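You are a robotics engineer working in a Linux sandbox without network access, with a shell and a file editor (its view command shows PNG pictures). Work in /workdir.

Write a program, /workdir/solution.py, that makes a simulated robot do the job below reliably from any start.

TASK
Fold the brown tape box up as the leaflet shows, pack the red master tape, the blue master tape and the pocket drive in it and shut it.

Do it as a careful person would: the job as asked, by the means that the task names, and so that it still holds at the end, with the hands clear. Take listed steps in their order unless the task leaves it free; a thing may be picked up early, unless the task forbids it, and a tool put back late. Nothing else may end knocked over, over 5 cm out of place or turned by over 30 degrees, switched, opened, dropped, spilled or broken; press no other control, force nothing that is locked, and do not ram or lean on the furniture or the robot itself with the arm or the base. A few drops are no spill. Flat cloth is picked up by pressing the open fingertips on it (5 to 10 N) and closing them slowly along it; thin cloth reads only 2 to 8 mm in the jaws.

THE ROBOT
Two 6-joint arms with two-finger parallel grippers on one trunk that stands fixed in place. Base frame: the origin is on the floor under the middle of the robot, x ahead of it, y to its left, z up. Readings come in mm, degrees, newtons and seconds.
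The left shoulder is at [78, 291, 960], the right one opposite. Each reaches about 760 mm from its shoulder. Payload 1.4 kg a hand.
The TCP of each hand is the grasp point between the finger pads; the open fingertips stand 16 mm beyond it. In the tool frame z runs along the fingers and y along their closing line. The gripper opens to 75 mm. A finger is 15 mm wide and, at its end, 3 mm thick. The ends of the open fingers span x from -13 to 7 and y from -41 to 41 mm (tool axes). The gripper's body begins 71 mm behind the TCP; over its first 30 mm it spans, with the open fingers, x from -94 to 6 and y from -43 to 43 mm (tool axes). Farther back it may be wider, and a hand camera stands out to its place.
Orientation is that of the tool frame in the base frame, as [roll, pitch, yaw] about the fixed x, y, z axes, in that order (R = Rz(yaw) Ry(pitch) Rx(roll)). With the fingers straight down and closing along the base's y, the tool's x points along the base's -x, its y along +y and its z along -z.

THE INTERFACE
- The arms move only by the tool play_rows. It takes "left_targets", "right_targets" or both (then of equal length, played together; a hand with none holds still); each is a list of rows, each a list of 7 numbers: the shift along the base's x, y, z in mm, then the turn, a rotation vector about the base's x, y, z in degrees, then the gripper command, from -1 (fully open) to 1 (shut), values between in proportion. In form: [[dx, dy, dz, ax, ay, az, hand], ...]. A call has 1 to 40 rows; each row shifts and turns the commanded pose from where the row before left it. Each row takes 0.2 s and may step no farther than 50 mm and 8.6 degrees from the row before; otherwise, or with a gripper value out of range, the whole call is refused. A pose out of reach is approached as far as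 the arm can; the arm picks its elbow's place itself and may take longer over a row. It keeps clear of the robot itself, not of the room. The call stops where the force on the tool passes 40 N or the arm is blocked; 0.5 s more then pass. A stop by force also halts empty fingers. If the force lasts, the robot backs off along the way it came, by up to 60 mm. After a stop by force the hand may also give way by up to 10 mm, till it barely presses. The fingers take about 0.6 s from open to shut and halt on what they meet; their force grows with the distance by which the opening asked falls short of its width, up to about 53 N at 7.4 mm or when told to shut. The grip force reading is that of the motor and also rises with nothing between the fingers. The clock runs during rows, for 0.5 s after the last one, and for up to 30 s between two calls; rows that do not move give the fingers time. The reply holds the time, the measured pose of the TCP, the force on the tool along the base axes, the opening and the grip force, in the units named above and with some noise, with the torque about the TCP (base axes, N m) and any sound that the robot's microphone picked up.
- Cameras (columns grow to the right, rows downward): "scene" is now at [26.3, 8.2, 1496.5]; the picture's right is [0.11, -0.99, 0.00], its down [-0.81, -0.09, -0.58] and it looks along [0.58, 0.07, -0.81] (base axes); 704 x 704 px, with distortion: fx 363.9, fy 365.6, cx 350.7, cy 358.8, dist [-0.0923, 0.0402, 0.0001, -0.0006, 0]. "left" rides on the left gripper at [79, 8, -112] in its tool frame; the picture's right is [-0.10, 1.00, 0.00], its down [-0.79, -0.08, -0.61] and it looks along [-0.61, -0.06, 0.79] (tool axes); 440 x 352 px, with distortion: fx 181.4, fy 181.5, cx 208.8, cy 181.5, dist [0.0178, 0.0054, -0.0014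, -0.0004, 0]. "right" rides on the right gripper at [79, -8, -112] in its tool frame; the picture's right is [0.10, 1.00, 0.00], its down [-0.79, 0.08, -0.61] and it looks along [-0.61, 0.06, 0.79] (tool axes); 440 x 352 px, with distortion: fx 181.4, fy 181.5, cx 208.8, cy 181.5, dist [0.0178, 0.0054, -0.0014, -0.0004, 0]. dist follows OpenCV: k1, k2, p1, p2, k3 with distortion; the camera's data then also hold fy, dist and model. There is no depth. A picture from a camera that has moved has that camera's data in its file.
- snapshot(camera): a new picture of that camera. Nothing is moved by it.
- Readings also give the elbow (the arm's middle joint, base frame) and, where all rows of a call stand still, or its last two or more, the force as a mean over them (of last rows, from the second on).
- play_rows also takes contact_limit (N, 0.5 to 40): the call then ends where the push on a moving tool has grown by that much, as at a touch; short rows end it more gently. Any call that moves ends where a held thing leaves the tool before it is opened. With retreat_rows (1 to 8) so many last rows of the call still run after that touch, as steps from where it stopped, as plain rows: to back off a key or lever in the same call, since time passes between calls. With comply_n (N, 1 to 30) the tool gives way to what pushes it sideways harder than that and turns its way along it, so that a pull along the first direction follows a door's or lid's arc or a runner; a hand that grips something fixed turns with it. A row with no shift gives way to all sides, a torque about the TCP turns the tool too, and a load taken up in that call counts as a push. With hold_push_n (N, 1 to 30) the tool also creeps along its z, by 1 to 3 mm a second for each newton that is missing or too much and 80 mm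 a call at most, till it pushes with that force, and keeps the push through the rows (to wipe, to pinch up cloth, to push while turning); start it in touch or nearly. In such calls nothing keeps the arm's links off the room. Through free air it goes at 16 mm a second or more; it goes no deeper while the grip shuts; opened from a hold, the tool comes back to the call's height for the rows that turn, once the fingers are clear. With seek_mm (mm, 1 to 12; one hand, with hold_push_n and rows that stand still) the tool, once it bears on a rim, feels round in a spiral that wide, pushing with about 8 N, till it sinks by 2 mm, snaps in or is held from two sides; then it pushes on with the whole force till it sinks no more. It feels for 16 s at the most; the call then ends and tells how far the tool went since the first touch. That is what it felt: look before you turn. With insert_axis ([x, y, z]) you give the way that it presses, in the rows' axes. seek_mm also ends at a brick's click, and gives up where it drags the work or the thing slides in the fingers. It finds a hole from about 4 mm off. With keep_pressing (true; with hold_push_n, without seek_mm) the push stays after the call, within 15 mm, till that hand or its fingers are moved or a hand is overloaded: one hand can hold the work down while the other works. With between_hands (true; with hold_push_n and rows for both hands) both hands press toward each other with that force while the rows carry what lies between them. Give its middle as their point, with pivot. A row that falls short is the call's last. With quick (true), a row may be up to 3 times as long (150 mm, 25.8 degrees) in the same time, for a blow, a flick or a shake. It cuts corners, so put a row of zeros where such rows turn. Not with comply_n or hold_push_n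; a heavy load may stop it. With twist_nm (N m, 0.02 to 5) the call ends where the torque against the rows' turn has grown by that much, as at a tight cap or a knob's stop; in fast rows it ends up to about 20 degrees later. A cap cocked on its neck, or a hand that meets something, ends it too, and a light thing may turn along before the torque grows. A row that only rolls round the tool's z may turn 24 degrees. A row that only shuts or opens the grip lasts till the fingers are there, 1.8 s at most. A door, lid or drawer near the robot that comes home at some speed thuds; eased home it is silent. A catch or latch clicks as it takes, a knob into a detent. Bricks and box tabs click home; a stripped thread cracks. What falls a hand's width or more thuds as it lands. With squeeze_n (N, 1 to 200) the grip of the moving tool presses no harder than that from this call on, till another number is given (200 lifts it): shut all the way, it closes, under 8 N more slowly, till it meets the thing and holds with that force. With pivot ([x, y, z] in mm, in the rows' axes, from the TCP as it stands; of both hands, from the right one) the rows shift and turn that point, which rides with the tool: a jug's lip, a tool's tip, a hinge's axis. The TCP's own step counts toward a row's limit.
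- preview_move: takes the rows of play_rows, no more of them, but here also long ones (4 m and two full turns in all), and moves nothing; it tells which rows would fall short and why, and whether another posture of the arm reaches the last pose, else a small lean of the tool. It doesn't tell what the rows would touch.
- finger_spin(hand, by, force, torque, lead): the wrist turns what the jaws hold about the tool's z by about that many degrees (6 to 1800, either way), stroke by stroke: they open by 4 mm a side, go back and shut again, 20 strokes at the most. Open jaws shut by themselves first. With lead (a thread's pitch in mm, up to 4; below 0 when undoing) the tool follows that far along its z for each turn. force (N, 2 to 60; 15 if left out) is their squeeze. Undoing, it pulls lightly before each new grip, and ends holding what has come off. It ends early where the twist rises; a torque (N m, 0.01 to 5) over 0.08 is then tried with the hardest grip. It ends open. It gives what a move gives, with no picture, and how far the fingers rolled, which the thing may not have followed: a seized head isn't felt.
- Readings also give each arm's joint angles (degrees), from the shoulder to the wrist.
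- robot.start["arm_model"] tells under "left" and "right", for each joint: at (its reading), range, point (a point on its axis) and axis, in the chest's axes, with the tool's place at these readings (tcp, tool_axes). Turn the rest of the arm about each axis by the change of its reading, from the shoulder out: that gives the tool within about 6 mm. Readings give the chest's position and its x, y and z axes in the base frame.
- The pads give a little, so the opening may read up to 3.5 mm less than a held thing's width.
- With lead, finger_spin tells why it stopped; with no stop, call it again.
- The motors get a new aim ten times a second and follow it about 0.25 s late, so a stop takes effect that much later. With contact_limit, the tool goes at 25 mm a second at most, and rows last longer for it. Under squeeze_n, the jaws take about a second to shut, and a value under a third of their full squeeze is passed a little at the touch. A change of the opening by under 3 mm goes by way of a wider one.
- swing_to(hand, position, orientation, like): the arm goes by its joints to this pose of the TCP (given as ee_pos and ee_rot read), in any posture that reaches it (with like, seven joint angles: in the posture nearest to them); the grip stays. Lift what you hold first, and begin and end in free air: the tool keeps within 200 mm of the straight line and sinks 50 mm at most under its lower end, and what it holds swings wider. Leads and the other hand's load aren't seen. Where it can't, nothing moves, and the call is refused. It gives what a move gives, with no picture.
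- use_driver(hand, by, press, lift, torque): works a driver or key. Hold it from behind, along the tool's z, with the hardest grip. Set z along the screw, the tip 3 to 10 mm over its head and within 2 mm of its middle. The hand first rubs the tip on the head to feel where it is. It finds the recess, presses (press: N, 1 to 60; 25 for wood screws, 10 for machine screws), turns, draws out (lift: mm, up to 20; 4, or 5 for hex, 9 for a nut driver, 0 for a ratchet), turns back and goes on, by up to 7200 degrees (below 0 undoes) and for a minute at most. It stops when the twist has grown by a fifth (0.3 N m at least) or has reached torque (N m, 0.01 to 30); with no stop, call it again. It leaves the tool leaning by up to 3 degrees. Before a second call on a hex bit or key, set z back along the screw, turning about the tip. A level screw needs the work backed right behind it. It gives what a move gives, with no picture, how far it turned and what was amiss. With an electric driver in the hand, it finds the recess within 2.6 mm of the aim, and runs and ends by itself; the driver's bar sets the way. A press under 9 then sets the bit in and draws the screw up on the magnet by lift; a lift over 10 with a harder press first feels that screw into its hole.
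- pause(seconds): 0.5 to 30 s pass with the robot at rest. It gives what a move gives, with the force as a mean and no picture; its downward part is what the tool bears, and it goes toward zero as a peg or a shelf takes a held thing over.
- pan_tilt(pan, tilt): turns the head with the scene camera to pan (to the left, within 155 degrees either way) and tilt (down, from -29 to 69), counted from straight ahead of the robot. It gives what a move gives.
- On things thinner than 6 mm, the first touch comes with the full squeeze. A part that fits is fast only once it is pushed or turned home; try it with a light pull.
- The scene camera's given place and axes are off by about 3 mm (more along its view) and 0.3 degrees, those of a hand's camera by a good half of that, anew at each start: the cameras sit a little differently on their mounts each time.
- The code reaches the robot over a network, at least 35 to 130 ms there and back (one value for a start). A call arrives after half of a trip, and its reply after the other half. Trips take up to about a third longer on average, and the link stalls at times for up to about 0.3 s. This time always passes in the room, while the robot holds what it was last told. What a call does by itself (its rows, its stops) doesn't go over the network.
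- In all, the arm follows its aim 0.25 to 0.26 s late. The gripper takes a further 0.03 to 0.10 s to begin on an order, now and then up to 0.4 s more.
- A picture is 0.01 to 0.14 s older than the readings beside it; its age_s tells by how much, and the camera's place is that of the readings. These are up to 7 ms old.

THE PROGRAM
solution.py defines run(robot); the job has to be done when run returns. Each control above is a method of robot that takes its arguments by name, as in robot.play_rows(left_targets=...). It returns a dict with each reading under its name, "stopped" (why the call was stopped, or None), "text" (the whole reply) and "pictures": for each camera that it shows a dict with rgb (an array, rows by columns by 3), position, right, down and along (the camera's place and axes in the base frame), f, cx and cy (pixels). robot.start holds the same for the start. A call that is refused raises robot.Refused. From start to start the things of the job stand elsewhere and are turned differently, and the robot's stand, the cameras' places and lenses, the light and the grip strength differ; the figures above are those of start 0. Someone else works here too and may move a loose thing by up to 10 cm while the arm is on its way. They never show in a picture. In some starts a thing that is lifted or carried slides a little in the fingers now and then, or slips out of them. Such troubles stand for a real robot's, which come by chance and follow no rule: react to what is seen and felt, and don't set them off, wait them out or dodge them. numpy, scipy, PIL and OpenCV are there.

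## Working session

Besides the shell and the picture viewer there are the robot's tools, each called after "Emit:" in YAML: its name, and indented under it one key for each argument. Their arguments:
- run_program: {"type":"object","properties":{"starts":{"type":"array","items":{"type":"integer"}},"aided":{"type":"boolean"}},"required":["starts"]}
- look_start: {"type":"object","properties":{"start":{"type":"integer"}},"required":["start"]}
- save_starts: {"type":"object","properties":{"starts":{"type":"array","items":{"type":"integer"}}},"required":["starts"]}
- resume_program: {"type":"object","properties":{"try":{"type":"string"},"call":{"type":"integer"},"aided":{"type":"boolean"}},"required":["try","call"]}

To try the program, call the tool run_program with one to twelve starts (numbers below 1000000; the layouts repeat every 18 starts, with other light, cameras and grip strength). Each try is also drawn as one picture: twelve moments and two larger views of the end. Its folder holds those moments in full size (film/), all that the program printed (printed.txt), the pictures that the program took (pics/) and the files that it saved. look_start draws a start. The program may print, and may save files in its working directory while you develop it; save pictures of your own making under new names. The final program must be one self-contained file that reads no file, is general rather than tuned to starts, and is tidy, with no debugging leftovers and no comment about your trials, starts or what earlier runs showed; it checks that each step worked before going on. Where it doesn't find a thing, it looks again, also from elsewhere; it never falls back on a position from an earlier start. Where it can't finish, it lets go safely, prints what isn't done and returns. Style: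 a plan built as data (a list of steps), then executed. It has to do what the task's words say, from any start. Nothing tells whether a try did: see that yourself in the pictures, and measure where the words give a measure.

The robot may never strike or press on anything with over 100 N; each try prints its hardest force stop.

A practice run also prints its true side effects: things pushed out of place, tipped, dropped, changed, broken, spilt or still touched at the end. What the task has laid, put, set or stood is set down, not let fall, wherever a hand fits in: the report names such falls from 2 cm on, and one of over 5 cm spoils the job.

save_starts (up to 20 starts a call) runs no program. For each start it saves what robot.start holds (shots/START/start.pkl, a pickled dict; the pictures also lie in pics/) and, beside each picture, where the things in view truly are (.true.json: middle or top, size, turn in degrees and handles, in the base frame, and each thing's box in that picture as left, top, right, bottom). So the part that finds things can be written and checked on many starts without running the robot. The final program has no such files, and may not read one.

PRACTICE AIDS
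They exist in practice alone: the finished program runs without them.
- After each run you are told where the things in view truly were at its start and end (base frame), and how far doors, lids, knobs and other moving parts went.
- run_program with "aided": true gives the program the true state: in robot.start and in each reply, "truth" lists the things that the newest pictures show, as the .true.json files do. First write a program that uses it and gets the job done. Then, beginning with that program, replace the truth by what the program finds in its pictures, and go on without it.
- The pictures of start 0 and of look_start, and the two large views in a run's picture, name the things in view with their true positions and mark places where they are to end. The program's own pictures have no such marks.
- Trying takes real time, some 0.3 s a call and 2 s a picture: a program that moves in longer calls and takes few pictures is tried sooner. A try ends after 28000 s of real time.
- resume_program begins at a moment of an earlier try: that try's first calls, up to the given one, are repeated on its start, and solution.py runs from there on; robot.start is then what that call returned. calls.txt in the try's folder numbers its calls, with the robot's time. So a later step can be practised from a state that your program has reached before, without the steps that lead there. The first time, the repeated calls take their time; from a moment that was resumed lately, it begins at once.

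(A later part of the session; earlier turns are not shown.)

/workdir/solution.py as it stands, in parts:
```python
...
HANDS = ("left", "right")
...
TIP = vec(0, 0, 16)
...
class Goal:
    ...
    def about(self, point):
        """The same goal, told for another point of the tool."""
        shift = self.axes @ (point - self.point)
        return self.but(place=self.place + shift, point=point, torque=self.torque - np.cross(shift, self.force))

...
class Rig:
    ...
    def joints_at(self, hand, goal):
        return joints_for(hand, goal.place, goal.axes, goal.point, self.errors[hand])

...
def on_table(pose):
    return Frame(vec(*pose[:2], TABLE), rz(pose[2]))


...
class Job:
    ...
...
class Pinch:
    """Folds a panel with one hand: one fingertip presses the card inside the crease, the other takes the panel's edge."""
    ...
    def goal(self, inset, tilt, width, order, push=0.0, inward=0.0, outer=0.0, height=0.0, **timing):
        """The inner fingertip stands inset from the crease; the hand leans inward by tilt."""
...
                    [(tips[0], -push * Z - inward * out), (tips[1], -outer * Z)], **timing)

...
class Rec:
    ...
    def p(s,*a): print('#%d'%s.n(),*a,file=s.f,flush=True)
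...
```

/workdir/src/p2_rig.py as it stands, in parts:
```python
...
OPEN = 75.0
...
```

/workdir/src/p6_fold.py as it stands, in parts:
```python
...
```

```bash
        """Takes a hand to the goal that aim gives, and looks, until the box is seen where it was taken to be."""
        for _ in range(3):
            goal = aim()
            self.rig.travel(height, **{hand: goal})
            self.look(hand, crease, candidates)
            if np.linalg.norm(aim().place - goal.place) < 15:
                return
        raise Trouble("the box does not keep still")

    def station(self, purpose):
        """The pose of the box at which the hands reach what they have to, with the box well on the desk."""
        if purpose == "folding":
            return vec(max(402, self.desk_edge + 60), 128, 12 if self.desk_edge < 175 else 6 if self.desk_edge < 275 else 0)
        return vec(max(400, self.desk_edge + 70), 15, 0)


def survey(job):
    """Finds the desk, the box and the things, and learns the arms' errors from the hands' views of the blank."""
    job.desk_edge = job.eyes.desk_edge(job.overview())
    say('desk', job.desk_edge)  # DEV
    for height, spin in ((140, 0), (100, 80)):
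        job.rig.travel(**{hand: Goal(vec(340, y, TABLE + height), rz(-side_of(hand) * spin) @ DOWN, OPEN)
                          for hand, y in (("left", 230), ("right", -70))})
        for hand in HANDS:
            job.look(hand)
    job.find_items()


# ---------------------------------------------------------------- pressing and sliding

def press_down(goal, force):
    """Sinks gently from above a goal and builds up a push."""
    return [goal.but(place=goal.place + 12 * Z, pace=16.0), goal.but(pace=6.0), goal.but(force=-force * Z, rows=4)]


def lift_off(rig, hand, height=30.0):
    goal = rig.goal[hand].eased()
    rig.go(hand, goal, goal.but(place=goal.place + 8 * Z, rows=1), goal.but(place=goal.place + height * Z, rows=1, pace=25.0))


def slide(rig, hand, goal, shift, push, grip):
    """Presses the fingertips on a flat thing and drags it along; grip is the share of the push that friction takes."""
    pulling = goal.but(force=push * (grip * unit(shift) - Z), rows=2)
    end = pulling.but(place=goal.place + shift, pace=12.0)
    rig.go(hand, *press_down(goal, push), pulling, end, end.but(rows=2))
    rig.go(hand, end.but(place=vec(*rig.where(hand, goal.point)[:2], goal.place[2]), force=-push * Z, rows=2))
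    lift_off(rig, hand)


def hold_down(job, hand, y, push, lean):
    """Presses the shut fingertips on the box, the hand leaning away from the other one."""
    goal = lambda height: Goal(job.box.at(0, y, height), job.box.axes @ rx(-side_of(hand) * lean) @ DOWN, 0)
    job.approach(hand, lambda: goal(70))
    job.rig.go(hand, *press_down(goal(1), push))


def shift_box(job, pose):
    """Takes the box by a standing wall and slides it to a pose."""
    rig, eyes = job.rig, job.eyes

    def way(grip):
        _, x, y, spin = grip
        start = eyes.pose
        count = int(max(2, np.linalg.norm(pose[:2] - start[:2]) / 40, abs(pose[2] - start[2]) / 6))
        return [Goal(frame.at(x, y, 30), frame.axes @ rz(spin) @ DOWN, 0, pace=16.0)
                for frame in map(on_table, np.linspace(start, pose, count + 1))]
    grips = [("right", 0, -94, 0), ("left", 0, -94, 0)] * int(eyes.angle("inner wall") > 60)
    grips += [(hand, side * 92, y, spin) for side, name in ((1, "far side"), (-1, "near side")) if eyes.angle(name) > 70
              for hand in HANDS for y in (30, 0, 55, -40) for spin in (-90, 90)]
    for _ in range(4):
        if np.all(np.abs(eyes.pose - pose) < (9, 14, 3.5)):
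            return
        usable = [grip for grip in grips if all(rig.reaches(grip[0], goal, 8) and goal.place[0] > 255 for goal in way(grip))]
        if not usable:
            drag_box(job, pose)
            continue
        hand, first = usable[0][0], lambda: way(usable[0])[0]
        over = lambda: first().but(place=first().place + 45 * Z, opening=40)
        job.approach(hand, over)
        path = way(usable[0])
        rig.go(hand, over(), path[0].but(opening=40))
        rig.go(hand, path[0], path[0].but(rows=3), *path[1:], path[-1].but(rows=2))
        rig.go(hand, path[-1].but(opening=40, rows=2), path[-1].but(opening=40, place=path[-1].place + 45 * Z))
        eyes.moved(pose, 6.0)
        job.overview()
    raise Trouble("the box would not slide into place")


def drag_box(job, pose):
    """Presses on the base and drags the box some way toward a pose."""
    rig = job.rig

    def goal(height):
        spot = job.box.at(0, 55, height)
        outward = atan2d(*(spot - shoulder("left"))[1::-1])
        leaning = [Goal(spot, rz(outward) @ ry(-lean) @ rz(-90) @ DOWN, 0) for lean in (0, 10, 20, 30, 40)]
        return next((goal for goal in leaning if rig.reaches("left", goal, 25)), leaning[-1])
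    job.approach("left", lambda: goal(70))
    shift = on_table(pose).at(0, 55) - job.box.at(0, 55)
    slide(rig, "left", goal(1), shift * min(1.0, 130 / np.linalg.norm(shift)), 7.0, 0.55)
    job.eyes.moved(spread=30.0)
    job.overview()


def bring_box(job, purpose):
    shift_box(job, job.station(purpose))
E
git mv 2>/dev/null; cp src/p5_skills.py dev/old_skills.py; rm src/p5_skills.py src/p6_plan.py
cat > src/p6_fold.py <<'E'


# ---------------------------------------------------------------- folding panels up

PUSH, SEAT = 24.0, 15.0
PINCHES = {"far side": ((91.5, 10, 0), 51.5, -90), "near side": ((-91.5, -10, 180), 51.5, -90),
           "far wing": ((86.5, 255, 0), 43.5, -90), "near wing": ((-86.5, 255, 180), 43.5, -90),
           "flap": ((-35, 331, 90), 40.0, 0)}


class Pinch:
    """Folds a panel with one hand: one fingertip presses the card inside the crease, the other takes the panel's edge."""

    LEAN = 35.0

    def __init__(self, job, crease):
        self.job, self.rig, self.hand = job, job.rig, "left"
        self.spot, self.span, self.spin = PINCHES[crease]

    def goal(self, inset, tilt, width, order, push=0.0, inward=0.0, outer=0.0, height=0.0, **timing):
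        """The inner fingertip stands inset from the crease; the hand leans inward by tilt."""
        frame, upright = self.job.box.child(*self.spot), self.job.box.axes @ rz(self.spin) @ DOWN
        out, along = frame.axes[:, 0], frame.axes[:, 1]
        tips = [fingertip(side * np.sign(upright[:, 1] @ out), width) for side in (-1, 1)]
        return Goal(frame.at(-inset, 0, height), turn(-tilt * along) @ upright, order, tips[0],
                    [(tips[0], -push * Z - inward * out), (tips[1], -outer * Z)], **timing)

    def lookout(self):
        return self.goal(70, 0, OPEN, OPEN, height=72)

    def possible(self):
        goals = [self.goal(inset, tilt, OPEN, OPEN) for inset, tilt in ((18, -3), (18, self.LEAN), (60, self.LEAN))]
        return all(self.rig.reaches(self.hand, goal, 10) for goal in goals) and goals[0].about(TIP).place[0] > 280

    def width_for(self, inset, bend, tilt):
        """The opening at which the outer finger holds the panel at an angle, by its edge or, farther on, by its face."""
        if bend <= 90 + tilt:
            return self.span * cosd(bend - tilt) + inset * cosd(tilt) + 1.5 * sind(bend - 2 * tilt)
        return (inset * sind(bend) + 1.5 * cosd(bend) + 1.5) / sind(bend - tilt)

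    def stroke(self, angle, final):
        """Bends a panel on from its set angle, to final degrees if it stands steep enough for that."""
        rig, hand = self.rig, self.hand
        edge = self.span * cosd(angle)
        inset = min(60.0, OPEN - 5 - edge)
        seat = self.goal(inset, -3, OPEN, OPEN)
        rig.go(hand, seat.but(place=seat.place + 72 * Z), seat.but(place=seat.place + 9 * Z, pace=16.0), seat.but(pace=5.0),
               self.goal(inset, -3, OPEN, OPEN, SEAT, outer=4.0 * (angle < 8), rows=4), squeeze=200)
        if angle < 55:
            tilt, bend = self.lift(angle, inset, edge)
            bends = np.linspace(bend + 8, 125, 3) if bend - tilt > 58 and bend < 115 else []
        else:
            tilt, bends = self.LEAN, np.r_[np.linspace(angle + 10, 75 + self.LEAN, 5), np.linspace(90 + self.LEAN, final, 4)]
        way = []
        for bend in bends:
            lean = np.clip(bend - 65, 0, self.LEAN)
            width = min(OPEN, self.width_for(inset, bend, lean))
            way.append(self.goal(inset, lean, width, width - 1, PUSH, 3, pace=12.0))
        if way:
            rig.goal[hand] = rig.goal[hand].but(opening=rig.width(hand) - 1)
            rig.go(hand, *way, way[-1].but(rows=8 if angle < 55 else 24), squeeze=200 if angle >= 55 else 25)
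            say('  over %.0f' % way[-1].opening, rig.width(hand), REC.angles())  # DEV
        self.leave(inset, tilt)

    def lift(self, angle, inset, edge):
        """Shuts the jaws on a low panel's edge and raises it by leaning the hand; gives the lean and the panel's angle."""
        rig, hand = self.rig, self.hand
        shut = self.goal(inset, -3, inset + edge, inset + edge - 16, SEAT, 1, 3 * (angle < 8))
        rig.goal[hand] = rig.goal[hand].but(opening=shut.opening)
        rig.go(hand, shut.but(rows=3), shut.but(rows=2), squeeze=11)
        held = float(np.clip(rig.width(hand) - edge, inset - 6, inset + 5))
        w0 = rig.width(hand)  # DEV
        tilt = 16.0 if angle < 2.5 else self.LEAN
        way = []
        for lean in np.linspace(-3, tilt, 2 + int(tilt / 8)):
            bend = lean + np.degrees(np.arcsin(min(1.0, sind(angle) + held / self.span * sind(lean))))
            width = self.width_for(held, bend, lean)
            way.append(self.goal(inset, lean, width, width - 4 - lean / 8, PUSH, 3, pace=6.5, rows=3 if lean < 0 else 1))
        rig.goal[hand] = rig.goal[hand].but(opening=way[0].opening)
        rig.go(hand, *way, way[-1].but(rows=1 if angle < 12 or angle > 30 else 10), squeeze=20)
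        say('  lift from %.0f: shut %.1f (%.1f) want %.0f w %.1f (%.1f) g %.0f' % (angle, w0, inset + edge, bend, rig.width(hand), width, rig.reading['left_grasp_force']), REC.angles())  # DEV
        return tilt, bend

    def leave(self, inset, tilt):
        """Opens the jaws as the hand comes upright, so that the panel springs back freely."""
        width = self.rig.width(self.hand)
        self.rig.goal[self.hand] = self.goal(inset, tilt, width, width, PUSH * 0.8)
        self.rig.go(self.hand, self.goal(inset, tilt / 2, OPEN, OPEN, PUSH / 2, rows=4, pace=16.0),
                    self.goal(inset, 0, OPEN, OPEN, rows=2, pace=16.0), self.goal(inset, -3, OPEN, OPEN, height=9),
                    self.goal(inset, -3, OPEN, OPEN, height=72))


def fold_panel(job, crease, target):
    """Bends a panel over, stroke by stroke, until it stays at an angle when let go."""
    pinch, eyes = Pinch(job, crease), job.eyes
    final, was_steep = 1.5 * target + 17, False
    for _ in range(14):
        before = eyes.angle(crease)
        job.approach(pinch.hand, pinch.lookout, crease, np.arange(max(0, before - 10), min(before + 60, 115), 12.0))
        angle = max(0.0, eyes.angle(crease))
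        if angle >= target - 3:
            return
        if not pinch.possible():
            raise Trouble("the %s is out of reach" % crease)
        final += 1.3 * (target - angle) * was_steep
        was_steep = angle >= 55
        pinch.stroke(angle, final)
        eyes.moved()
    raise Trouble("the %s does not stay up" % crease)


def fold_first_side(job):
    """Folds up whichever side the hand can work on, dragging the blank nearer if it reaches neither."""
    for _ in range(6):
        for crease in sorted(("near side", "far side"), key=lambda side: -round(job.eyes.angle(side) / 20)):
            if Pinch(job, crease).possible():
                return fold_panel(job, crease, 90)
        drag_box(job, job.station("folding") + vec(20, 30, 0))
    raise Trouble("the sides are out of reach")


def fold_second_side(job):
    bring_box(job, "folding")
    fold_panel(job, min(("near side", "far side"), key=job.eyes.angle), 90)


def fold_lid_panel(job, crease, target, purpose):
    bring_box(job, purpose)
    fold_panel(job, crease, target)


def fold_ears(job):
    bring_box(job, "folding")
    hold_down(job, "right", -185, 12, 35)
    for end, which in ((1, "back"), (-1, "front")):
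        for side, where in ((1, "far"), (-1, "near")):
            fold_ear(job, "%s %s ear" % (where, which), side, end)
    lift_off(job.rig, "right", 50)


def fold_ear(job, crease, side, end, target=148.0):
    """Grips an ear and turns it round its crease; side and end are the signs of its x and y."""
    rig, hand = job.rig, "left"
    sense, arm = side * end, 46.0 if side > 0 else 28.0

    def goal(angle, opening, height=28.0):
        place = vec(side * 92, end * 93.5, height) + rz(sense * angle) @ Y * end * arm
        return Goal(job.box.at(*place), job.box.axes @ rz(sense * (angle - 90)) @ DOWN, opening, pace=16.0)
    start = job.eyes.angle(crease) - 4
    if start > 60:
        return
    first = next((angle for angle in np.arange(start, 90, 3.0) if rig.reaches(hand, goal(angle, 0))), None)
    if first is None:
        raise Trouble("the %s is out of reach" % crease)
    wide = min(OPEN, 36 + first - start)
    job.approach(hand, lambda: goal(first, wide, 72))
    rig.go(hand, goal(first, wide, 72), goal(first, wide))
    rig.go(hand, goal(first, 0).but(rows=3), *[goal(angle, 0) for angle in np.linspace(first, target, 15)], goal(target, 0).but(rows=14))
    say('  ear', first, rig.width(hand), REC.angles())  # DEV
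    rig.go(hand, *[goal(angle, 0) for angle in np.linspace(target, 95, 6)[1:]], goal(92, 26).but(rows=2), goal(92, 26, 72).but(pace=25.0))
    job.eyes.folded(crease, 82, 5.0)
    job.eyes.moved(spread=2.0)


# ---------------------------------------------------------------- the front wall

FLEX = 0.3      # mm that a fingertip gives way for each newton, unseen by the readings


def follow(job, hand, goals, gain=0.15, most=8.0, sideways=1.0):
    """Goes through goals one call at a time and adds force where the hand lags behind."""
    rig, extra = job.rig, np.zeros(3)
    for goal in goals:
        for _ in range(3):
            rig.go(hand, goal.but(force=goal.force + extra))
            lag = (goal.place + FLEX * (goal.force + extra) - rig.where(hand, goal.point)) * vec(sideways, sideways, 1)
            tell(job, hand, 'follow x%s' % (job.box.axes.T @ extra)[1:])  # DEV
            extra = np.clip(extra + gain * lag, -most, most)
            if np.linalg.norm(lag) < 7:
                break


def fold_front(job):
    bring_box(job, "folding")
    raise_front(job)
    hold_down(job, "left", 20, 22, 20)
    roll_front(job)
    lift_off(job.rig, "left", 70)
    for crease in ("front wall", "wall top", "inner wall", "near front ear", "far front ear"):
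        job.eyes.folded(crease, 90, 1.5)
    job.overview()


def raise_front(job):
    """The left hand lifts the box by an ear so that the right one gets under the inner wall."""
    rig = job.rig
    grip = lambda height, opening: Goal(job.box.at(-64, -95.5, height), job.box.axes @ DOWN, opening)
    under = lambda y, z: Goal(job.box.at(-10, y, z), job.box.axes @ rx(40) @ DOWN, 0, pace=16.0)
    job.approach("right", lambda: under(-222, 60))
    job.approach("left", lambda: grip(72, 30))
    rig.move(left=[grip(28, 30), grip(28, 0).but(rows=3), grip(54, 0).but(pace=10.0)], right=[under(-222, 6)])
    tell(job, 'left', 'lifted'); REC.snapshot(camera='scene')  # DEV
    rig.go("right", under(-187, 6))
    tell(job, 'right', 'under')  # DEV
    rig.go("left", grip(36, 0).but(pace=8.0), grip(36, 30).but(rows=2), grip(78, 30))
    job.eyes.folded("front wall", 4, 5.0)
    job.eyes.moved()


def roll_front(job):
    rig, box = job.rig, job.box

    def pushing(hinge, lever, angle, lean, width, force, slant=0.0):
        """The inner fingertip on the outer face of a wall that points along angle from the hinge."""
        along, normal = vec(0, -cosd(angle), sind(angle)), vec(0, sind(angle), cosd(angle))
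        point = fingertip(1, width + 3)
        push = force * vec(0, sind(angle + slant), cosd(angle + slant))
        return Goal(box.at(*(vec(-10, *hinge) + lever * along - 3 * normal)), box.axes @ rx(lean) @ DOWN, width, point,
                    [(point, box.axes @ push)], pace=12.0)
    low, top = (-97, 1.5), (-94.5, 54)
    rig.go("right", *[pushing(low, 90, angle, 40, 0, 3) for angle in (8, 20, 32, 44)])
    tell(job, 'right', 'lift')  # DEV
    rig.go("right", *[pushing(low, 92, angle, 35, width, 3) for angle, width in ((56, 10), (68, 30), (80, 50), (92, 62))])
    tell(job, 'right', 'up')  # DEV
    follow(job, "right", [pushing(top, 42, angle, lean, 62, 6.5, slant) for angle, lean, slant in
                          ((115, 30, 0), (135, 24, 10), (155, 18, 20), (172, 12, 8), (188, 7, -8))], sideways=0.5)
    REC.snapshot(camera='scene')  # DEV

    def closing(angle, push):
        width = 9.5 + 39 * -cosd(angle) + 3 * (angle < 260)
        outer, inner = fingertip(-1, width), fingertip(1, width)
        return Goal(box.at(-10, -99.5 - 2 * (angle < 240), 52.5 + 39 * sind(angle)), box.axes @ DOWN, width, outer, [(inner, -push * Z)], pace=8.0)
    follow(job, "right", [closing(angle, push) for angle, push in ((200, 10), (212, 10), (225, 9), (240, 7), (255, 5))], sideways=0.0)
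    rig.go("right", closing(270, 2).but(opening=0, rows=3), closing(270, 2).but(opening=0, rows=4))
    tell(job, 'right', 'shut')  # DEV
    loose = closing(270, 0).about(TIP).but(opening=26, rows=3)
    rig.go("right", loose, loose.but(place=loose.place + 70 * Z, pace=25.0, rows=1))
    tell(job, 'right', 'off')  # DEV
E
cat > src/p7_items.py <<'E'


# ---------------------------------------------------------------- the things to pack

GRIP_HEIGHT = 6.0
SPARE_SPOTS = [vec(x, y) for x in range(300, 470, 20) for y in range(-230, -500, -20)]


def grasp_of(job, name):
    """The grasp of a thing from above that the right hand can take, if any."""
    x, y, yaw = job.items[name]
    grasps = [Goal(vec(x, y, TABLE + GRIP_HEIGHT), rz(wrap(yaw, 180) + spin) @ DOWN, OPEN) for spin in (0, -180, 180)]
    return next((goal for goal in grasps if x > 265 and job.rig.reaches("right", goal, 8)), None)


def spare_spot(job, name):
    """A free place on the desk, well within the right hand's reach."""
    others = [pose[:2] for other, pose in job.items.items() if other != name and other not in job.packed]

    def merit(spot):
        room = min([np.linalg.norm(spot - other) for other in others] + [125, 50 + gap_to_box(job, spot)])
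        return room - 0.08 * np.linalg.norm(spot - job.items[name][:2])
    return max((spot for spot in SPARE_SPOTS if spot[0] > job.desk_edge + 65), key=merit)


def gap_to_box(job, spot):
    """How far a spot lies outside the flat blank's bounds."""
    x, y, _ = job.box.local(vec(*spot[:2], TABLE))
    return np.hypot(max(abs(x) - 143, 0), max(-208 - y, y - 371, 0))


def in_the_way(job, name):
    x, y, _ = job.items[name]
    return gap_to_box(job, (x, y)) < 62 or (y > -175 and abs(x - job.station("folding")[0]) < 215)


def sight(job, name, goal):
    """Hovers over a thing and looks; says whether it lies where it was taken to be."""
    job.rig.travel(right=goal.but(place=vec(*goal.place[:2], TABLE + 75)))
    view, expected = job.eyes.take("right"), job.items[name]
    score, pose = job.eyes.refine(view, name, expected, 30.0, 15.0)
    check_item(job, view, name, score, pose)  # DEV
    if score < 0.33:
        job.find_items()
        return False
    job.items[name] = pose
    return np.linalg.norm(pose[:2] - expected[:2]) < 20


def drag_item(job, name):
    """Presses a fingertip on a thing that is too far or too near to be grasped and draws it toward a free place."""
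    def touch():
        spot = vec(*job.items[name][:2], TABLE + THICK)
        if spot[0] < 300:
            return Goal(spot, ry(12) @ DOWN, 0)
        outward = atan2d(*(spot - shoulder("right"))[1::-1])
        leaning = [Goal(spot, rz(outward) @ ry(-lean) @ rz(90) @ DOWN, 0) for lean in range(0, 51, 5)]
        return next((goal for goal in leaning if job.rig.reaches("right", goal, 15)), leaning[-1])
    if sight(job, name, touch().but(opening=OPEN)):
        shift = vec(*(spare_spot(job, name) - job.items[name][:2]), 0)
        job.rig.go("right", touch().but(place=touch().place + 35 * Z, rows=3))
        slide(job.rig, "right", touch(), shift * min(1.0, 240 / np.linalg.norm(shift)), 6.0, 0.3)
        job.find_items()


def pick_up(job, name):
    """Grasps a thing and lifts it a little; says whether that was done."""
    rig, grasp = job.rig, grasp_of(job, name)
    if grasp is None:
        drag_item(job, name)
        return False
    grasp = sight(job, name, grasp) and grasp_of(job, name)
    if not grasp:
        return False
    rig.go("right", grasp.but(place=grasp.place + 30 * Z), grasp.but(pace=10.0), grasp.but(rows=1))
    shut = grasp.but(opening=0)
    rig.go("right", shut, shut.but(rows=4))
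    tell(job, 'right', 'grasp')  # DEV
    if abs(rig.width("right") - ITEMS[name][1] + 1) > 5:
        rig.go("right", grasp.but(rows=3), grasp.but(place=grasp.place + 40 * Z))
        job.find_items()
        return False
    rig.go("right", shut.but(place=grasp.place + 24 * Z, pace=10.0))
    return True


def set_down(job, name, goal):
    rig, loose = job.rig, goal.but(opening=ITEMS[name][1] + 7)
    rig.go("right", goal.but(place=goal.place + 10 * Z, pace=14.0), goal.but(pace=6.0), goal.but(force=-1.0 * Z, rows=2))
    tell(job, 'right', 'put')  # DEV
    rig.go("right", loose.but(rows=3), loose.but(place=goal.place + 66 * Z, pace=14.0))


def clear_desk(job):
    """Puts the things that lie on the blank, or where it will be worked on, aside."""
    for _ in range(12):
        names = [name for name in ITEMS if in_the_way(job, name)]
        if not names:
            return
        name = min(names, key=lambda name: job.items[name][0])
        if pick_up(job, name):
            goal = Goal(vec(*spare_spot(job, name), TABLE + GRIP_HEIGHT), DOWN, 0)
            job.rig.travel(30.0, right=goal.but(place=goal.place + 24 * Z))
            set_down(job, name, goal)
            job.find_items()
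    raise Trouble("the things could not be put aside")


def pack(job, name, x, y, spin):
    """Lays a thing at its place in the box."""
    bring_box(job, "packing")
    job.find_items()
    if not any(pick_up(job, name) for _ in range(8)):
        raise Trouble("the %s could not be picked up" % name)
    put = lambda height: Goal(job.box.at(x, y, height), job.box.axes @ rz(spin) @ DOWN, 0)
    job.approach("right", lambda: put(74), height=74.0)
    job.rig.go("right", put(74))
    set_down(job, name, put(CARD + GRIP_HEIGHT))
    job.packed.append(name)
    job.eyes.moved(spread=2.0)
E
cat > src/p8_lid.py <<'E'


# ---------------------------------------------------------------- the lid

def shut_lid(job):
    rig = job.rig
    bring_box(job, "packing")
    hold = lambda height: Goal(job.box.at(0, -94, height), job.box.axes @ rx(40) @ DOWN, 0)
    job.approach("right", lambda: hold(90))
    rig.go("right", *press_down(hold(54), 7))

    def by_flap(angle, opening, height=20.0):
        return Goal(job.box.at(*(vec(-20, 96, 1.5) + rx(angle) @ vec(0, 232, height))), job.box.axes @ rx(angle + 8) @ DOWN, opening, pace=20.0)
    job.approach("left", lambda: by_flap(0, 30, 65))
    box = job.box
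    rig.go("left", by_flap(0, 30), by_flap(0, 0).but(rows=3), *[by_flap(angle, 0) for angle in (10, 20, 30, 42)], by_flap(42, 0).but(rows=12))
    tell(job, 'left', 'flap up')  # DEV
    rig.go("left", *[by_flap(angle, 0) for angle in (30, 18)], by_flap(18, 30).but(rows=2), by_flap(18, 30, 65))
    tell(job, 'left', 'flap off')  # DEV

    def pushing(hinge, lever, angle, lean, force, gap=0.0):
        along, normal = vec(0, cosd(angle), sind(angle)), vec(0, -sind(angle), cosd(angle))
        return Goal(box.at(*(vec(-10, *hinge) + lever * along - (4 + gap) * normal)), box.axes @ rx(-lean) @ DOWN, 0, TIP,
                    [(TIP, force * box.axes @ normal)], pace=25.0)
    low, top = (96, 1.5), (96, 52.5)
    rig.go("left", pushing(low, 270, 28, 50, 0), pushing(low, 265, 7, 60, 0), pushing(low, 205, 8, 60, 0))
    tell(job, 'left', 'under')  # DEV
    rig.go("left", *[pushing(low, 205, angle, lean, 1) for angle, lean in ((20, 60), (35, 60), (50, 55), (65, 50), (80, 45), (92, 40))])
    tell(job, 'left', 'up')  # DEV
    rig.go("left", *[pushing(top, 155, angle, lean, 1.5) for angle, lean in ((105, 35), (120, 30), (135, 22))])
    tell(job, 'left', '135'); REC.snapshot(camera='scene')  # DEV
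    lift_off(rig, "right", 15)
    rig.go("right", hold(80).but(place=box.at(0, -160, 80)))
    for angle in (150, 160, 167, 174, 180):
        rig.go("left", pushing(top, 155, angle, (180 - angle) / 2, 2))
        tell(job, 'left', 'down')  # DEV
    for force in (6, 12, 20):
        rig.go("left", pushing(top, 155, 180, 0, force).but(rows=4))
        tell(job, 'left', 'press')  # DEV
    REC.snapshot(camera='right')  # DEV
    lift_off(rig, "left", 60)
    tell(job, 'left', 'off')  # DEV
    for crease in ("back wall", "lid"):
        job.eyes.folded(crease, 90, 2.0)
    job.overview()
E
cat > src/p9_plan.py <<'E'


# ---------------------------------------------------------------- the plan

PLAN = [
    ("find the box and the things", survey),
    ("put the things aside", clear_desk),
    ("fold up one side", fold_first_side),
    ("fold up the other side", fold_second_side),
    ("fold in the ears", fold_ears),
    ("roll and lock the front wall", fold_front),
    ("fold up the far wing", fold_lid_panel, "far wing", 92, "folding"),
    ("fold up the near wing", fold_lid_panel, "near wing", 92, "packing"),
    ("fold up the flap", fold_lid_panel, "flap", 99, "packing"),
    ("pack the pocket drive", pack, "pocket drive", 0, 46, 0),
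    ("pack the red tape", pack, "red tape", 36, -32, 90),
    ("pack the blue tape", pack, "blue tape", -36, -32, 90),
    ("shut the lid", shut_lid),
]
ATTEMPTS = 3


def attempt(job, action, arguments):
    """Does one step; after a trouble it clears the hands, looks anew and tries again. Gives the last trouble, if any."""
    trouble = None
    for _ in range(ATTEMPTS):
        try:
            if trouble:
                job.rig.back_off()
                job.overview()
            action(job, *arguments)
            return None
        except (Trouble, job.rig.robot.Refused) as error:
            trouble = error
            print("trouble:", error)
            say('TROUBLE', str(error)[:150], REC.angles())  # DEV
    return trouble


def run(robot):
    job = Job(robot)
    globals()['JOB'] = job  # DEV
    for index, (title, action, *arguments) in enumerate(PLAN):
        say('=====', title, 't=%.0f' % job.rig.reading['time'], REC.angles())  # DEV
        trouble = attempt(job, action, arguments)
        if trouble:
            job.rig.back_off()
            print("Not done: %s (%s)." % ("; ".join(step[0] for step in PLAN[index:]), trouble))
            return
    print("The box is folded, packed and shut.")
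E
python3 - <<'E'
s=open('/workdir/src/zz_dev.py').read()
a=s.index('def true_look(')
s=s[:a].replace("f=frame or job.box.frame","f=frame or job.box")
s=s.replace("s.items=[t for t in T if 'box' not in t['name']]","s.items=[t for t in T if 'box' not in t['name']] or s.items")
s=s.replace("'%s=%.0f'%(SHORT[k],t['now']) for k,t in s.truth.items() if k in s.fresh and abs(t.get('now',0))>.7)","'%s=%.0f'%(SHORT[k],t['now']) for k,t in s.truth.items() if k in s.fresh and s.news(k,t))\n    def news(s,k,t):\n        if abs(t.get('now',0)-s.told.get(k,0))<1.5: return False\n        s.told[k]=t.get('now',0);return True")
s=s.replace("s.truth={};","s.truth={}; s.told={}; s.views=[];").replace("pickle.dump(s.log,open('log.pkl','wb'))","pickle.dump(s.log,open('log.pkl','wb')); DRY or pickle.dump(s.views,open('views.pkl','wb'))")
s=s.replace("if not b: return ''","if not b: return ''\n        ")
s+='''DRY=False;OVERRIDE=False;STOP=99
def keep(job,view,**k):
    if not DRY: REC.views.append(dict(n=REC.n(),cam=view.camera,pic=view.picture,joints=view.joints,openings=view.openings,laden=view.laden,state=job.eyes.state.copy(),cov=job.eyes.covariance.astype('f'),truth={n:t.get('now',t['centre'][:2]+[t['yaw']]) for n,t in REC.truth.items()},items=REC.items,**k))
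def check(job,view,found,tag):
    E=job.eyes;keep(job,view,found=found,tag=tag);b=REC.truth.get('');L=getattr(E,'last',((0,0),0,0));txt=''
    if b:
        d=E.pose-vec(*b['centre'][:2],b['yaw']);bad={n:t['now'] for n,t in REC.truth.items() if 'now' in t and n in REC.fresh and abs(E.angle(n)-t['now'])>(3 if n==tag else 9)}
        txt='d%s '%d+' '.join('%s:%.0f/%.0f'%(SHORT[n],E.angle(n),a) for n,a in bad.items())
        if OVERRIDE:
            for n,a in bad.items():
                if abs(E.angle(n)-a)>6: E.folded(n,a,2.)
    if tag in CREASES or not found or (b and (bad or np.abs(d).max()>9)) or min(L[0])<.6: say('look',view.camera[0],'' if found else 'FAILED',tag,'%.0f'%E.angle(tag) if tag in CREASES else '','%.2f %.2f s%.0f n%d'%(*L[0],L[1],L[2]),txt)
def check_item(job,view,name,score,pose):
    keep(job,view,item=name,score=score,pose=pose);T=[t for t in REC.items if ('drive' in t['name'])==('drive' in name)];e=''
    if T: t=min(T,key=lambda t:np.hypot(*(pose[:2]-t['centre'][:2])));e=np.r_[pose[:2]-t['centre'][:2],wrap(pose[2]-t['yaw'],180)]
    if view.camera!='scene' or score<.48 or (T and np.abs(e).max()>11): say('item',view.camera[0],name,'%.2f'%score,pose.round(),e)
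real_run=run
def run(robot):
    global REC
    REC=Rec(robot);del PLAN[STOP:]
    try: real_run(REC)
    except Exception: say(traceback.format_exc()[-900:])
    finally: say('END',REC.angles());REC.save()
'''
open('/workdir/src/zz_dev.py','w').write(s)
E
cat > dev/mk.sh <<'E'
#!/bin/bash
# mk.sh 'python overrides'
cd /workdir/src; cat p[0-9]*.py zz_dev.py > ../solution.py; echo "$1" >> ../solution.py; python3 -m py_compile ../solution.py
E
cat > dev/dry.py <<'E'
import pickle,json,os,sys,types,numpy as np
os.makedirs('/tmp/dry',exist_ok=True);os.chdir('/tmp/dry')
EDGE={9:150,**{s:200 for s in(1,2,8,11,12,14)},4:250,16:250,6:350,17:350}
def one(S):
    M=types.ModuleType('sol');G=M.__dict__
    exec(compile(open('/workdir/solution.py').read(),'solution.py','exec'),G);vec=G['vec']
    T=json.load(open(f'/workdir/shots/{S}/pics/000_scene.true.json'))['things']
    b=[t for t in T if t['name']=='brown tape box'][0];its=sorted([t for t in T if 'box' not in t['name']],key=lambda t:'drive' not in t['name'])
    W=dict(pose=vec(*b['centre'][:2],b['yaw']),items={n:vec(*t['centre'][:2],t['yaw']) for n,t in zip(G['ITEMS'],its)},held=None,ang={});notes=[]
    for n in G['ITEMS']: W['items'].setdefault(n,vec(500,-200,0))
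    class Mock:
        class Refused(Exception):pass
        def __init__(s):
            s.start=pickle.load(open(f'/workdir/shots/{S}/start.pkl','rb'))
            s.P={h:list(G['forward'](h,np.array(s.start[h+'_joint angles'])[[0,1,3,4,5,6]])[:2]) for h in('left','right')};s.o=dict(s.start,stopped=None,text='')
        def play_rows(s,**k):
            o=dict(s.o)
            for h in('left','right'):
                rows=k.get(h+'_targets') or []
                for r in rows:
                    assert len(rows)<=40 and np.linalg.norm(r[:3])<=50 and np.linalg.norm(r[3:6])<=8.6 and abs(r[6])<=1,r
                    s.P[h]=[s.P[h][0]+r[:3],G['turn'](r[3:6])@s.P[h][1]];q,e=G['inverse'](h,*s.P[h])
                    o[h+'_joint angles']=[*q[:2],0,*q[2:]];o[h+'_grip_width']=37.5*(1-r[6])+16*(k.get('squeeze_n')==11)
                    if h=='right' and r[6]==1 and W['held']: o[h+'_grip_width']=G['ITEMS'][W['held']][1]
            o['time']+=.2*max(len(k.get(h+'_targets') or []) for h in('left','right'))+.6;s.o=o;return dict(o)
        def pause(s,seconds):s.o['time']+=seconds;return dict(s.o)
        def pan_tilt(s,**k):return dict(s.o)
        def snapshot(s,camera):return dict(pictures={camera:s.start['pictures'][camera]},time=s.o['time'])
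    E=G['Eyes']
    def fit(s,v,crease=None,c=None,**k):
        s.state[:3]=W['pose']
        if crease: s.folded(crease,W['ang'].get(crease,s.angle(crease)))
        return True
    E.fit=E.locate=fit;E.take=lambda s,c:types.SimpleNamespace(camera=c);E.desk_edge=lambda s,v:EDGE.get(S,300)
    om=E.moved
    def moved(s,pose=None,spread=4):
        if pose is not None: W['pose']=pose.copy()
    E.moved=moved
    E.match=lambda s,v,names,*a,**k:{n:(.6,W['items'][n]) for n in names}
    def refine(s,v,n,*a,**k):
        if v.camera=='right': W['held']=n
        return .6,W['items'][n].copy()
    E.refine=refine
    def wrapf(name,after,holder=None):
        f=getattr(holder,name) if holder else G[name]
        def g(*a,**k): r=f(*a,**k);after(*a,**k);return r
        setattr(holder,name,g) if holder else G.__setitem__(name,g)
    def slid(rig,hand,goal,shift,*a):
        if hand=='left': W['pose'][:2]+=.7*shift[:2];notes.append('dragbox')
        else: W['items'][W['held']][:2]+=shift[:2];notes.append('drag')
        W['held']=None
    def put(job,n,goal,*a): W['items'][n]=vec(*goal.place[:2],0);W['held']=None;notes.append('put')
    def stroked(p,a,f):
        c=[n for n,v in G['PINCHES'].items() if v[0]==p.spot][0];W['ang'][c]=5 if a<2 else 22 if a<15 else 40 if a<30 else 65 if a<55 else 98
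        if a<2 and 'side' in c: notes.append(c)
    wrapf('slide',slid);wrapf('set_down',put);wrapf('stroke',stroked,G['Pinch'])
    o_at=G['Rig'].order_for;seen={}
    def order_for(self,hand,goal):
        r=o_at(self,hand,goal);q=self.wanted[hand];p,R=G['true_pose'](hand,q,self.errors[hand]);e=np.linalg.norm(G['turn_of'](R@goal.axes.T));d=np.linalg.norm(p+R@goal.point-goal.place)
        if (e>3 or d>2) and goal.place[2]<815:
            f=sys._getframe();st=[]
            while f: st.append(f.f_code.co_name);f=f.f_back
            key=[n for n in st if n not in('order_for','move','go','travel','approach','follow','g','<genexpr>')][0]+':'+hand[0];seen[key]=np.maximum(seen.get(key,0),(round(e),round(d)))
        return r
    G['Rig'].order_for=order_for;G['DRY']=True;G['print']=lambda *a,**k:print(*a,**k) if 'file' in k else None
    G['check']=G['check_item']=lambda *a,**k:None
    if os.path.exists('/workdir/dev/dry_more.py'): exec(open('/workdir/dev/dry_more.py').read(),dict(G=G,W=W,E=E))
    G['run'](Mock());t=open('log.txt').read()
    print(S,t[t.index('Traceback'):] if 'Traceback' in t else t.splitlines()[-1].split('sim')[1][:4],*notes,{k:v.tolist() for k,v in seen.items()},*{l.split(' ',1)[1] for l in t.splitlines() if 'TROUBLE' in l})
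for S in map(int,sys.argv[1:]) if sys.argv[1:] else range(18): one(S)
E
dev/mk.sh; time python3 dev/dry.py
```

```text
0  184 drag dragbox far side {} TROUBLE the near side is out of reach 
1  691 drag far side near side drag put put put {}
2  698 put near side far side drag put put put {}
3  231 put put dragbox dragbox dragbox far side {} TROUBLE the near side is out of reach 
4  674 dragbox far side near side put put put {}
5  198 put drag dragbox far side {} TROUBLE the near side is out of reach 
6  368 put drag dragbox dragbox dragbox dragbox dragbox dragbox dragbox dragbox dragbox dragbox dragbox dragbox dragbox dragbox dragbox dragbox dragbox dragbox {} TROUBLE the sides are out of reach 
7  249 put drag dragbox dragbox dragbox dragbox far side {} TROUBLE the near side is out of reach 
8  717 drag put drag far side near side put put put {}
9  681 drag put far side near side put put put {}
10  249 drag dragbox dragbox dragbox dragbox dragbox far side {} TROUBLE the near side is out of reach 
11  688 put drag far side near side put put put {}
12  658 far side near side put put put {}
13  229 dragbox dragbox dragbox dragbox dragbox far side {} TROUBLE the near side is out of reach 
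14  675 put far side near side put put put {}
15  242 put dragbox dragbox dragbox dragbox dragbox far side {} TROUBLE the near side is out of reach 
16  690 put put far side near side put put put {}
17  322 dragbox dragbox dragbox dragbox dragbox dragbox dragbox dragbox dragbox dragbox dragbox dragbox dragbox dragbox dragbox dragbox dragbox dragbox {} TROUBLE the sides are out of reach 
real	1m1.590s
user	1m1.545s
sys	0m0.068s
```

```bash
cd /workdir && cat > /tmp/t9.py <<'E'
import types
exec(open('/workdir/solution.py').read())
class R(Rig):
    def __init__(s): s.errors={h:np.r_[np.zeros(6),.03,.25,.5,0,0,0] for h in HANDS}
job=types.SimpleNamespace(rig=R())
for name in('near side','far side'):
  for pose in [(402,128,6),(402,128,0),(410,128,0),(410,170,0),(430,128,0),(430,200,0),(478,157,3),(473,196,-17),(425,139,21),(394,42,13),(396,18,31),(402,128,12)]:
    job.box=on_table(pose);p=Pinch(job,name)
    print(name,pose,*[job.rig.joints_at('left',p.goal(i,t,75,75)).round().astype(int)[2:] for i,t in((18,-3),(18,35),(60,35))],p.goal(18,-3,75,75).about(TIP).place[0].round())
E
python3 /tmp/t9.py
```

```text
near side (402, 128, 6) [119  28  92 -38] [ 80  74  69 -56] [ 64  83  71 -60] 293.0
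near side (402, 128, 0) [123  26  92 -44] [ 81  75  72 -62] [ 64  84  73 -64] 291.0
near side (410, 128, 0) [121  26  92 -45] [ 78  77  72 -62] [ 63  84  73 -65] 299.0
near side (410, 170, 0) [129  23  92 -51] [ 86  74  75 -67] [ 70  83  76 -69] 299.0
near side (430, 128, 0) [117  28  92 -48] [ 70  81  73 -63] [ 59  84  74 -65] 319.0
near side (430, 200, 0) [129  23  92 -58] [ 83  77  77 -71] [ 67  84  78 -73] 319.0
near side (478, 157, 3) [110  31  92 -53] [ 60  84  75 -66] [ 52  84  76 -67] 368.0
near side (473, 196, -17) [126  24  90 -84] [ 72  84  87 -86] [ 62  84  88 -87] 364.0
near side (425, 139, 21) [106  34  93 -26] [ 71  74  64 -46] [ 56  84  66 -50] 325.0
near side (394, 42, 13) [ 95  39  93 -21] [ 59  78  62 -41] [ 47  84  64 -44] 288.0
near side (396, 18, 31) [71 52 93 -3] [ 52  72  57 -20] [ 38  82  58 -26] 306.0
near side (402, 128, 12) [115  30  93 -31] [ 79  73  66 -51] [ 64  82  68 -55] 296.0
far side (402, 128, 6) [ 50  65  89 -61] [108   1 110 -58] [117  -1 112 -55] 511.0
far side (402, 128, 0) [ 48  66  89 -66] [110  -1 107 -64] [120  -5 109 -61] 513.0
far side (410, 128, 0) [ 42  69  89 -66] [108   0 107 -64] [118  -4 109 -61] 521.0
far side (410, 170, 0) [ 53  63  89 -71] [114  -5 104 -69] [124  -9 106 -66] 521.0
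far side (430, 128, 0) [ 24  77  89 -67] [102   2 106 -65] [113  -2 108 -63] 541.0
far side (430, 200, 0) [ 46  67  89 -75] [112  -5 101 -73] [123 -10 103 -71] 541.0
far side (478, 157, 3) [ 24  70  89 -70] [ 92   6 104 -68] [104   1 106 -66] 588.0
far side (473, 196, -17) [ 24  75  90 -89] [103  -2  91 -89] [116  -9  91 -88] 582.0
far side (425, 139, 21) [ 44  68  88 -52] [100  10 115 -48] [108   9 117 -43] 525.0
far side (394, 42, 13) [ 24  77  88 -47] [ 91  17 117 -42] [ 98  16 119 -37] 500.0
far side (396, 18, 31) [ 37  70  87 -30] [ 77  35 123 -21] [ 80  37 124 -15] 486.0
far side (402, 128, 12) [ 52  64  88 -57] [107   4 113 -53] [115   2 115 -49] 508.0
```

```bash
cd /workdir && python3 - <<'E'
s=open('src/p6_fold.py').read()
s=s.replace('''    LEAN = 35.0

''','').replace("self.LEAN","self.lean")
s=s.replace('''        goals = [self.goal(inset, tilt, OPEN, OPEN) for inset, tilt in ((18, -3), (18, self.lean), (60, self.lean))]
        return all(self.rig.reaches(self.hand, goal, 10) for goal in goals) and goals[0].about(TIP).place[0] > 280
''','''        """Whether the arm reaches the panel where the box now lies; settles how far the hand will lean."""
        reaches = lambda inset, tilt: self.rig.reaches(self.hand, self.goal(inset, tilt, OPEN, OPEN), 10)
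        self.lean = next((lean for lean in (35.0, 32.0, 29.0) if reaches(18, lean) and reaches(60, lean)), None)
        return bool(self.lean) and reaches(18, -3) and self.goal(18, -3, OPEN, OPEN).about(TIP).place[0] > 280
''').replace('''        self.spot, self.span, self.spin = PINCHES[crease]
''','''        self.spot, self.span, self.spin = PINCHES[crease]
        self.lean = None
''')
open('src/p6_fold.py','w').write(s)
E
dev/mk.sh; time python3 dev/dry.py
```

```text
0  719 drag dragbox near side far side put put drag put {}
1  691 drag far side near side drag put put put {}
2  698 put near side far side drag put put put {}
3  706 put put dragbox near side far side put put put {}
4  655 near side far side put put put {}
5  714 put drag near side far side put put drag put {}
6  738 put drag dragbox near side far side put drag put put {'set_down:r': [4, 0], 'shut_lid:l': [4, 0]}
7  706 put drag dragbox near side far side put put put {}
8  717 drag put drag far side near side put put put {}
9  681 drag put far side near side put put put {}
10  714 drag dragbox dragbox near side far side put put put {}
11  688 put drag far side near side put put put {}
12  658 far side near side put put put {}
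13  714 dragbox dragbox near side far side drag put put put {}
14  675 put far side near side put put put {}
15  724 put dragbox dragbox near side far side put put drag put {}
16  690 put put near side far side put put put {}
17  734 dragbox dragbox near side far side drag drag put put put {'set_down:r': [4, 0], 'shut_lid:l': [4, 0]}
real	1m32.413s
user	1m32.080s
sys	0m0.126s
```

```bash
cd /workdir && dev/mk.sh 'OVERRIDE=True'
```

```text
(no output)
```

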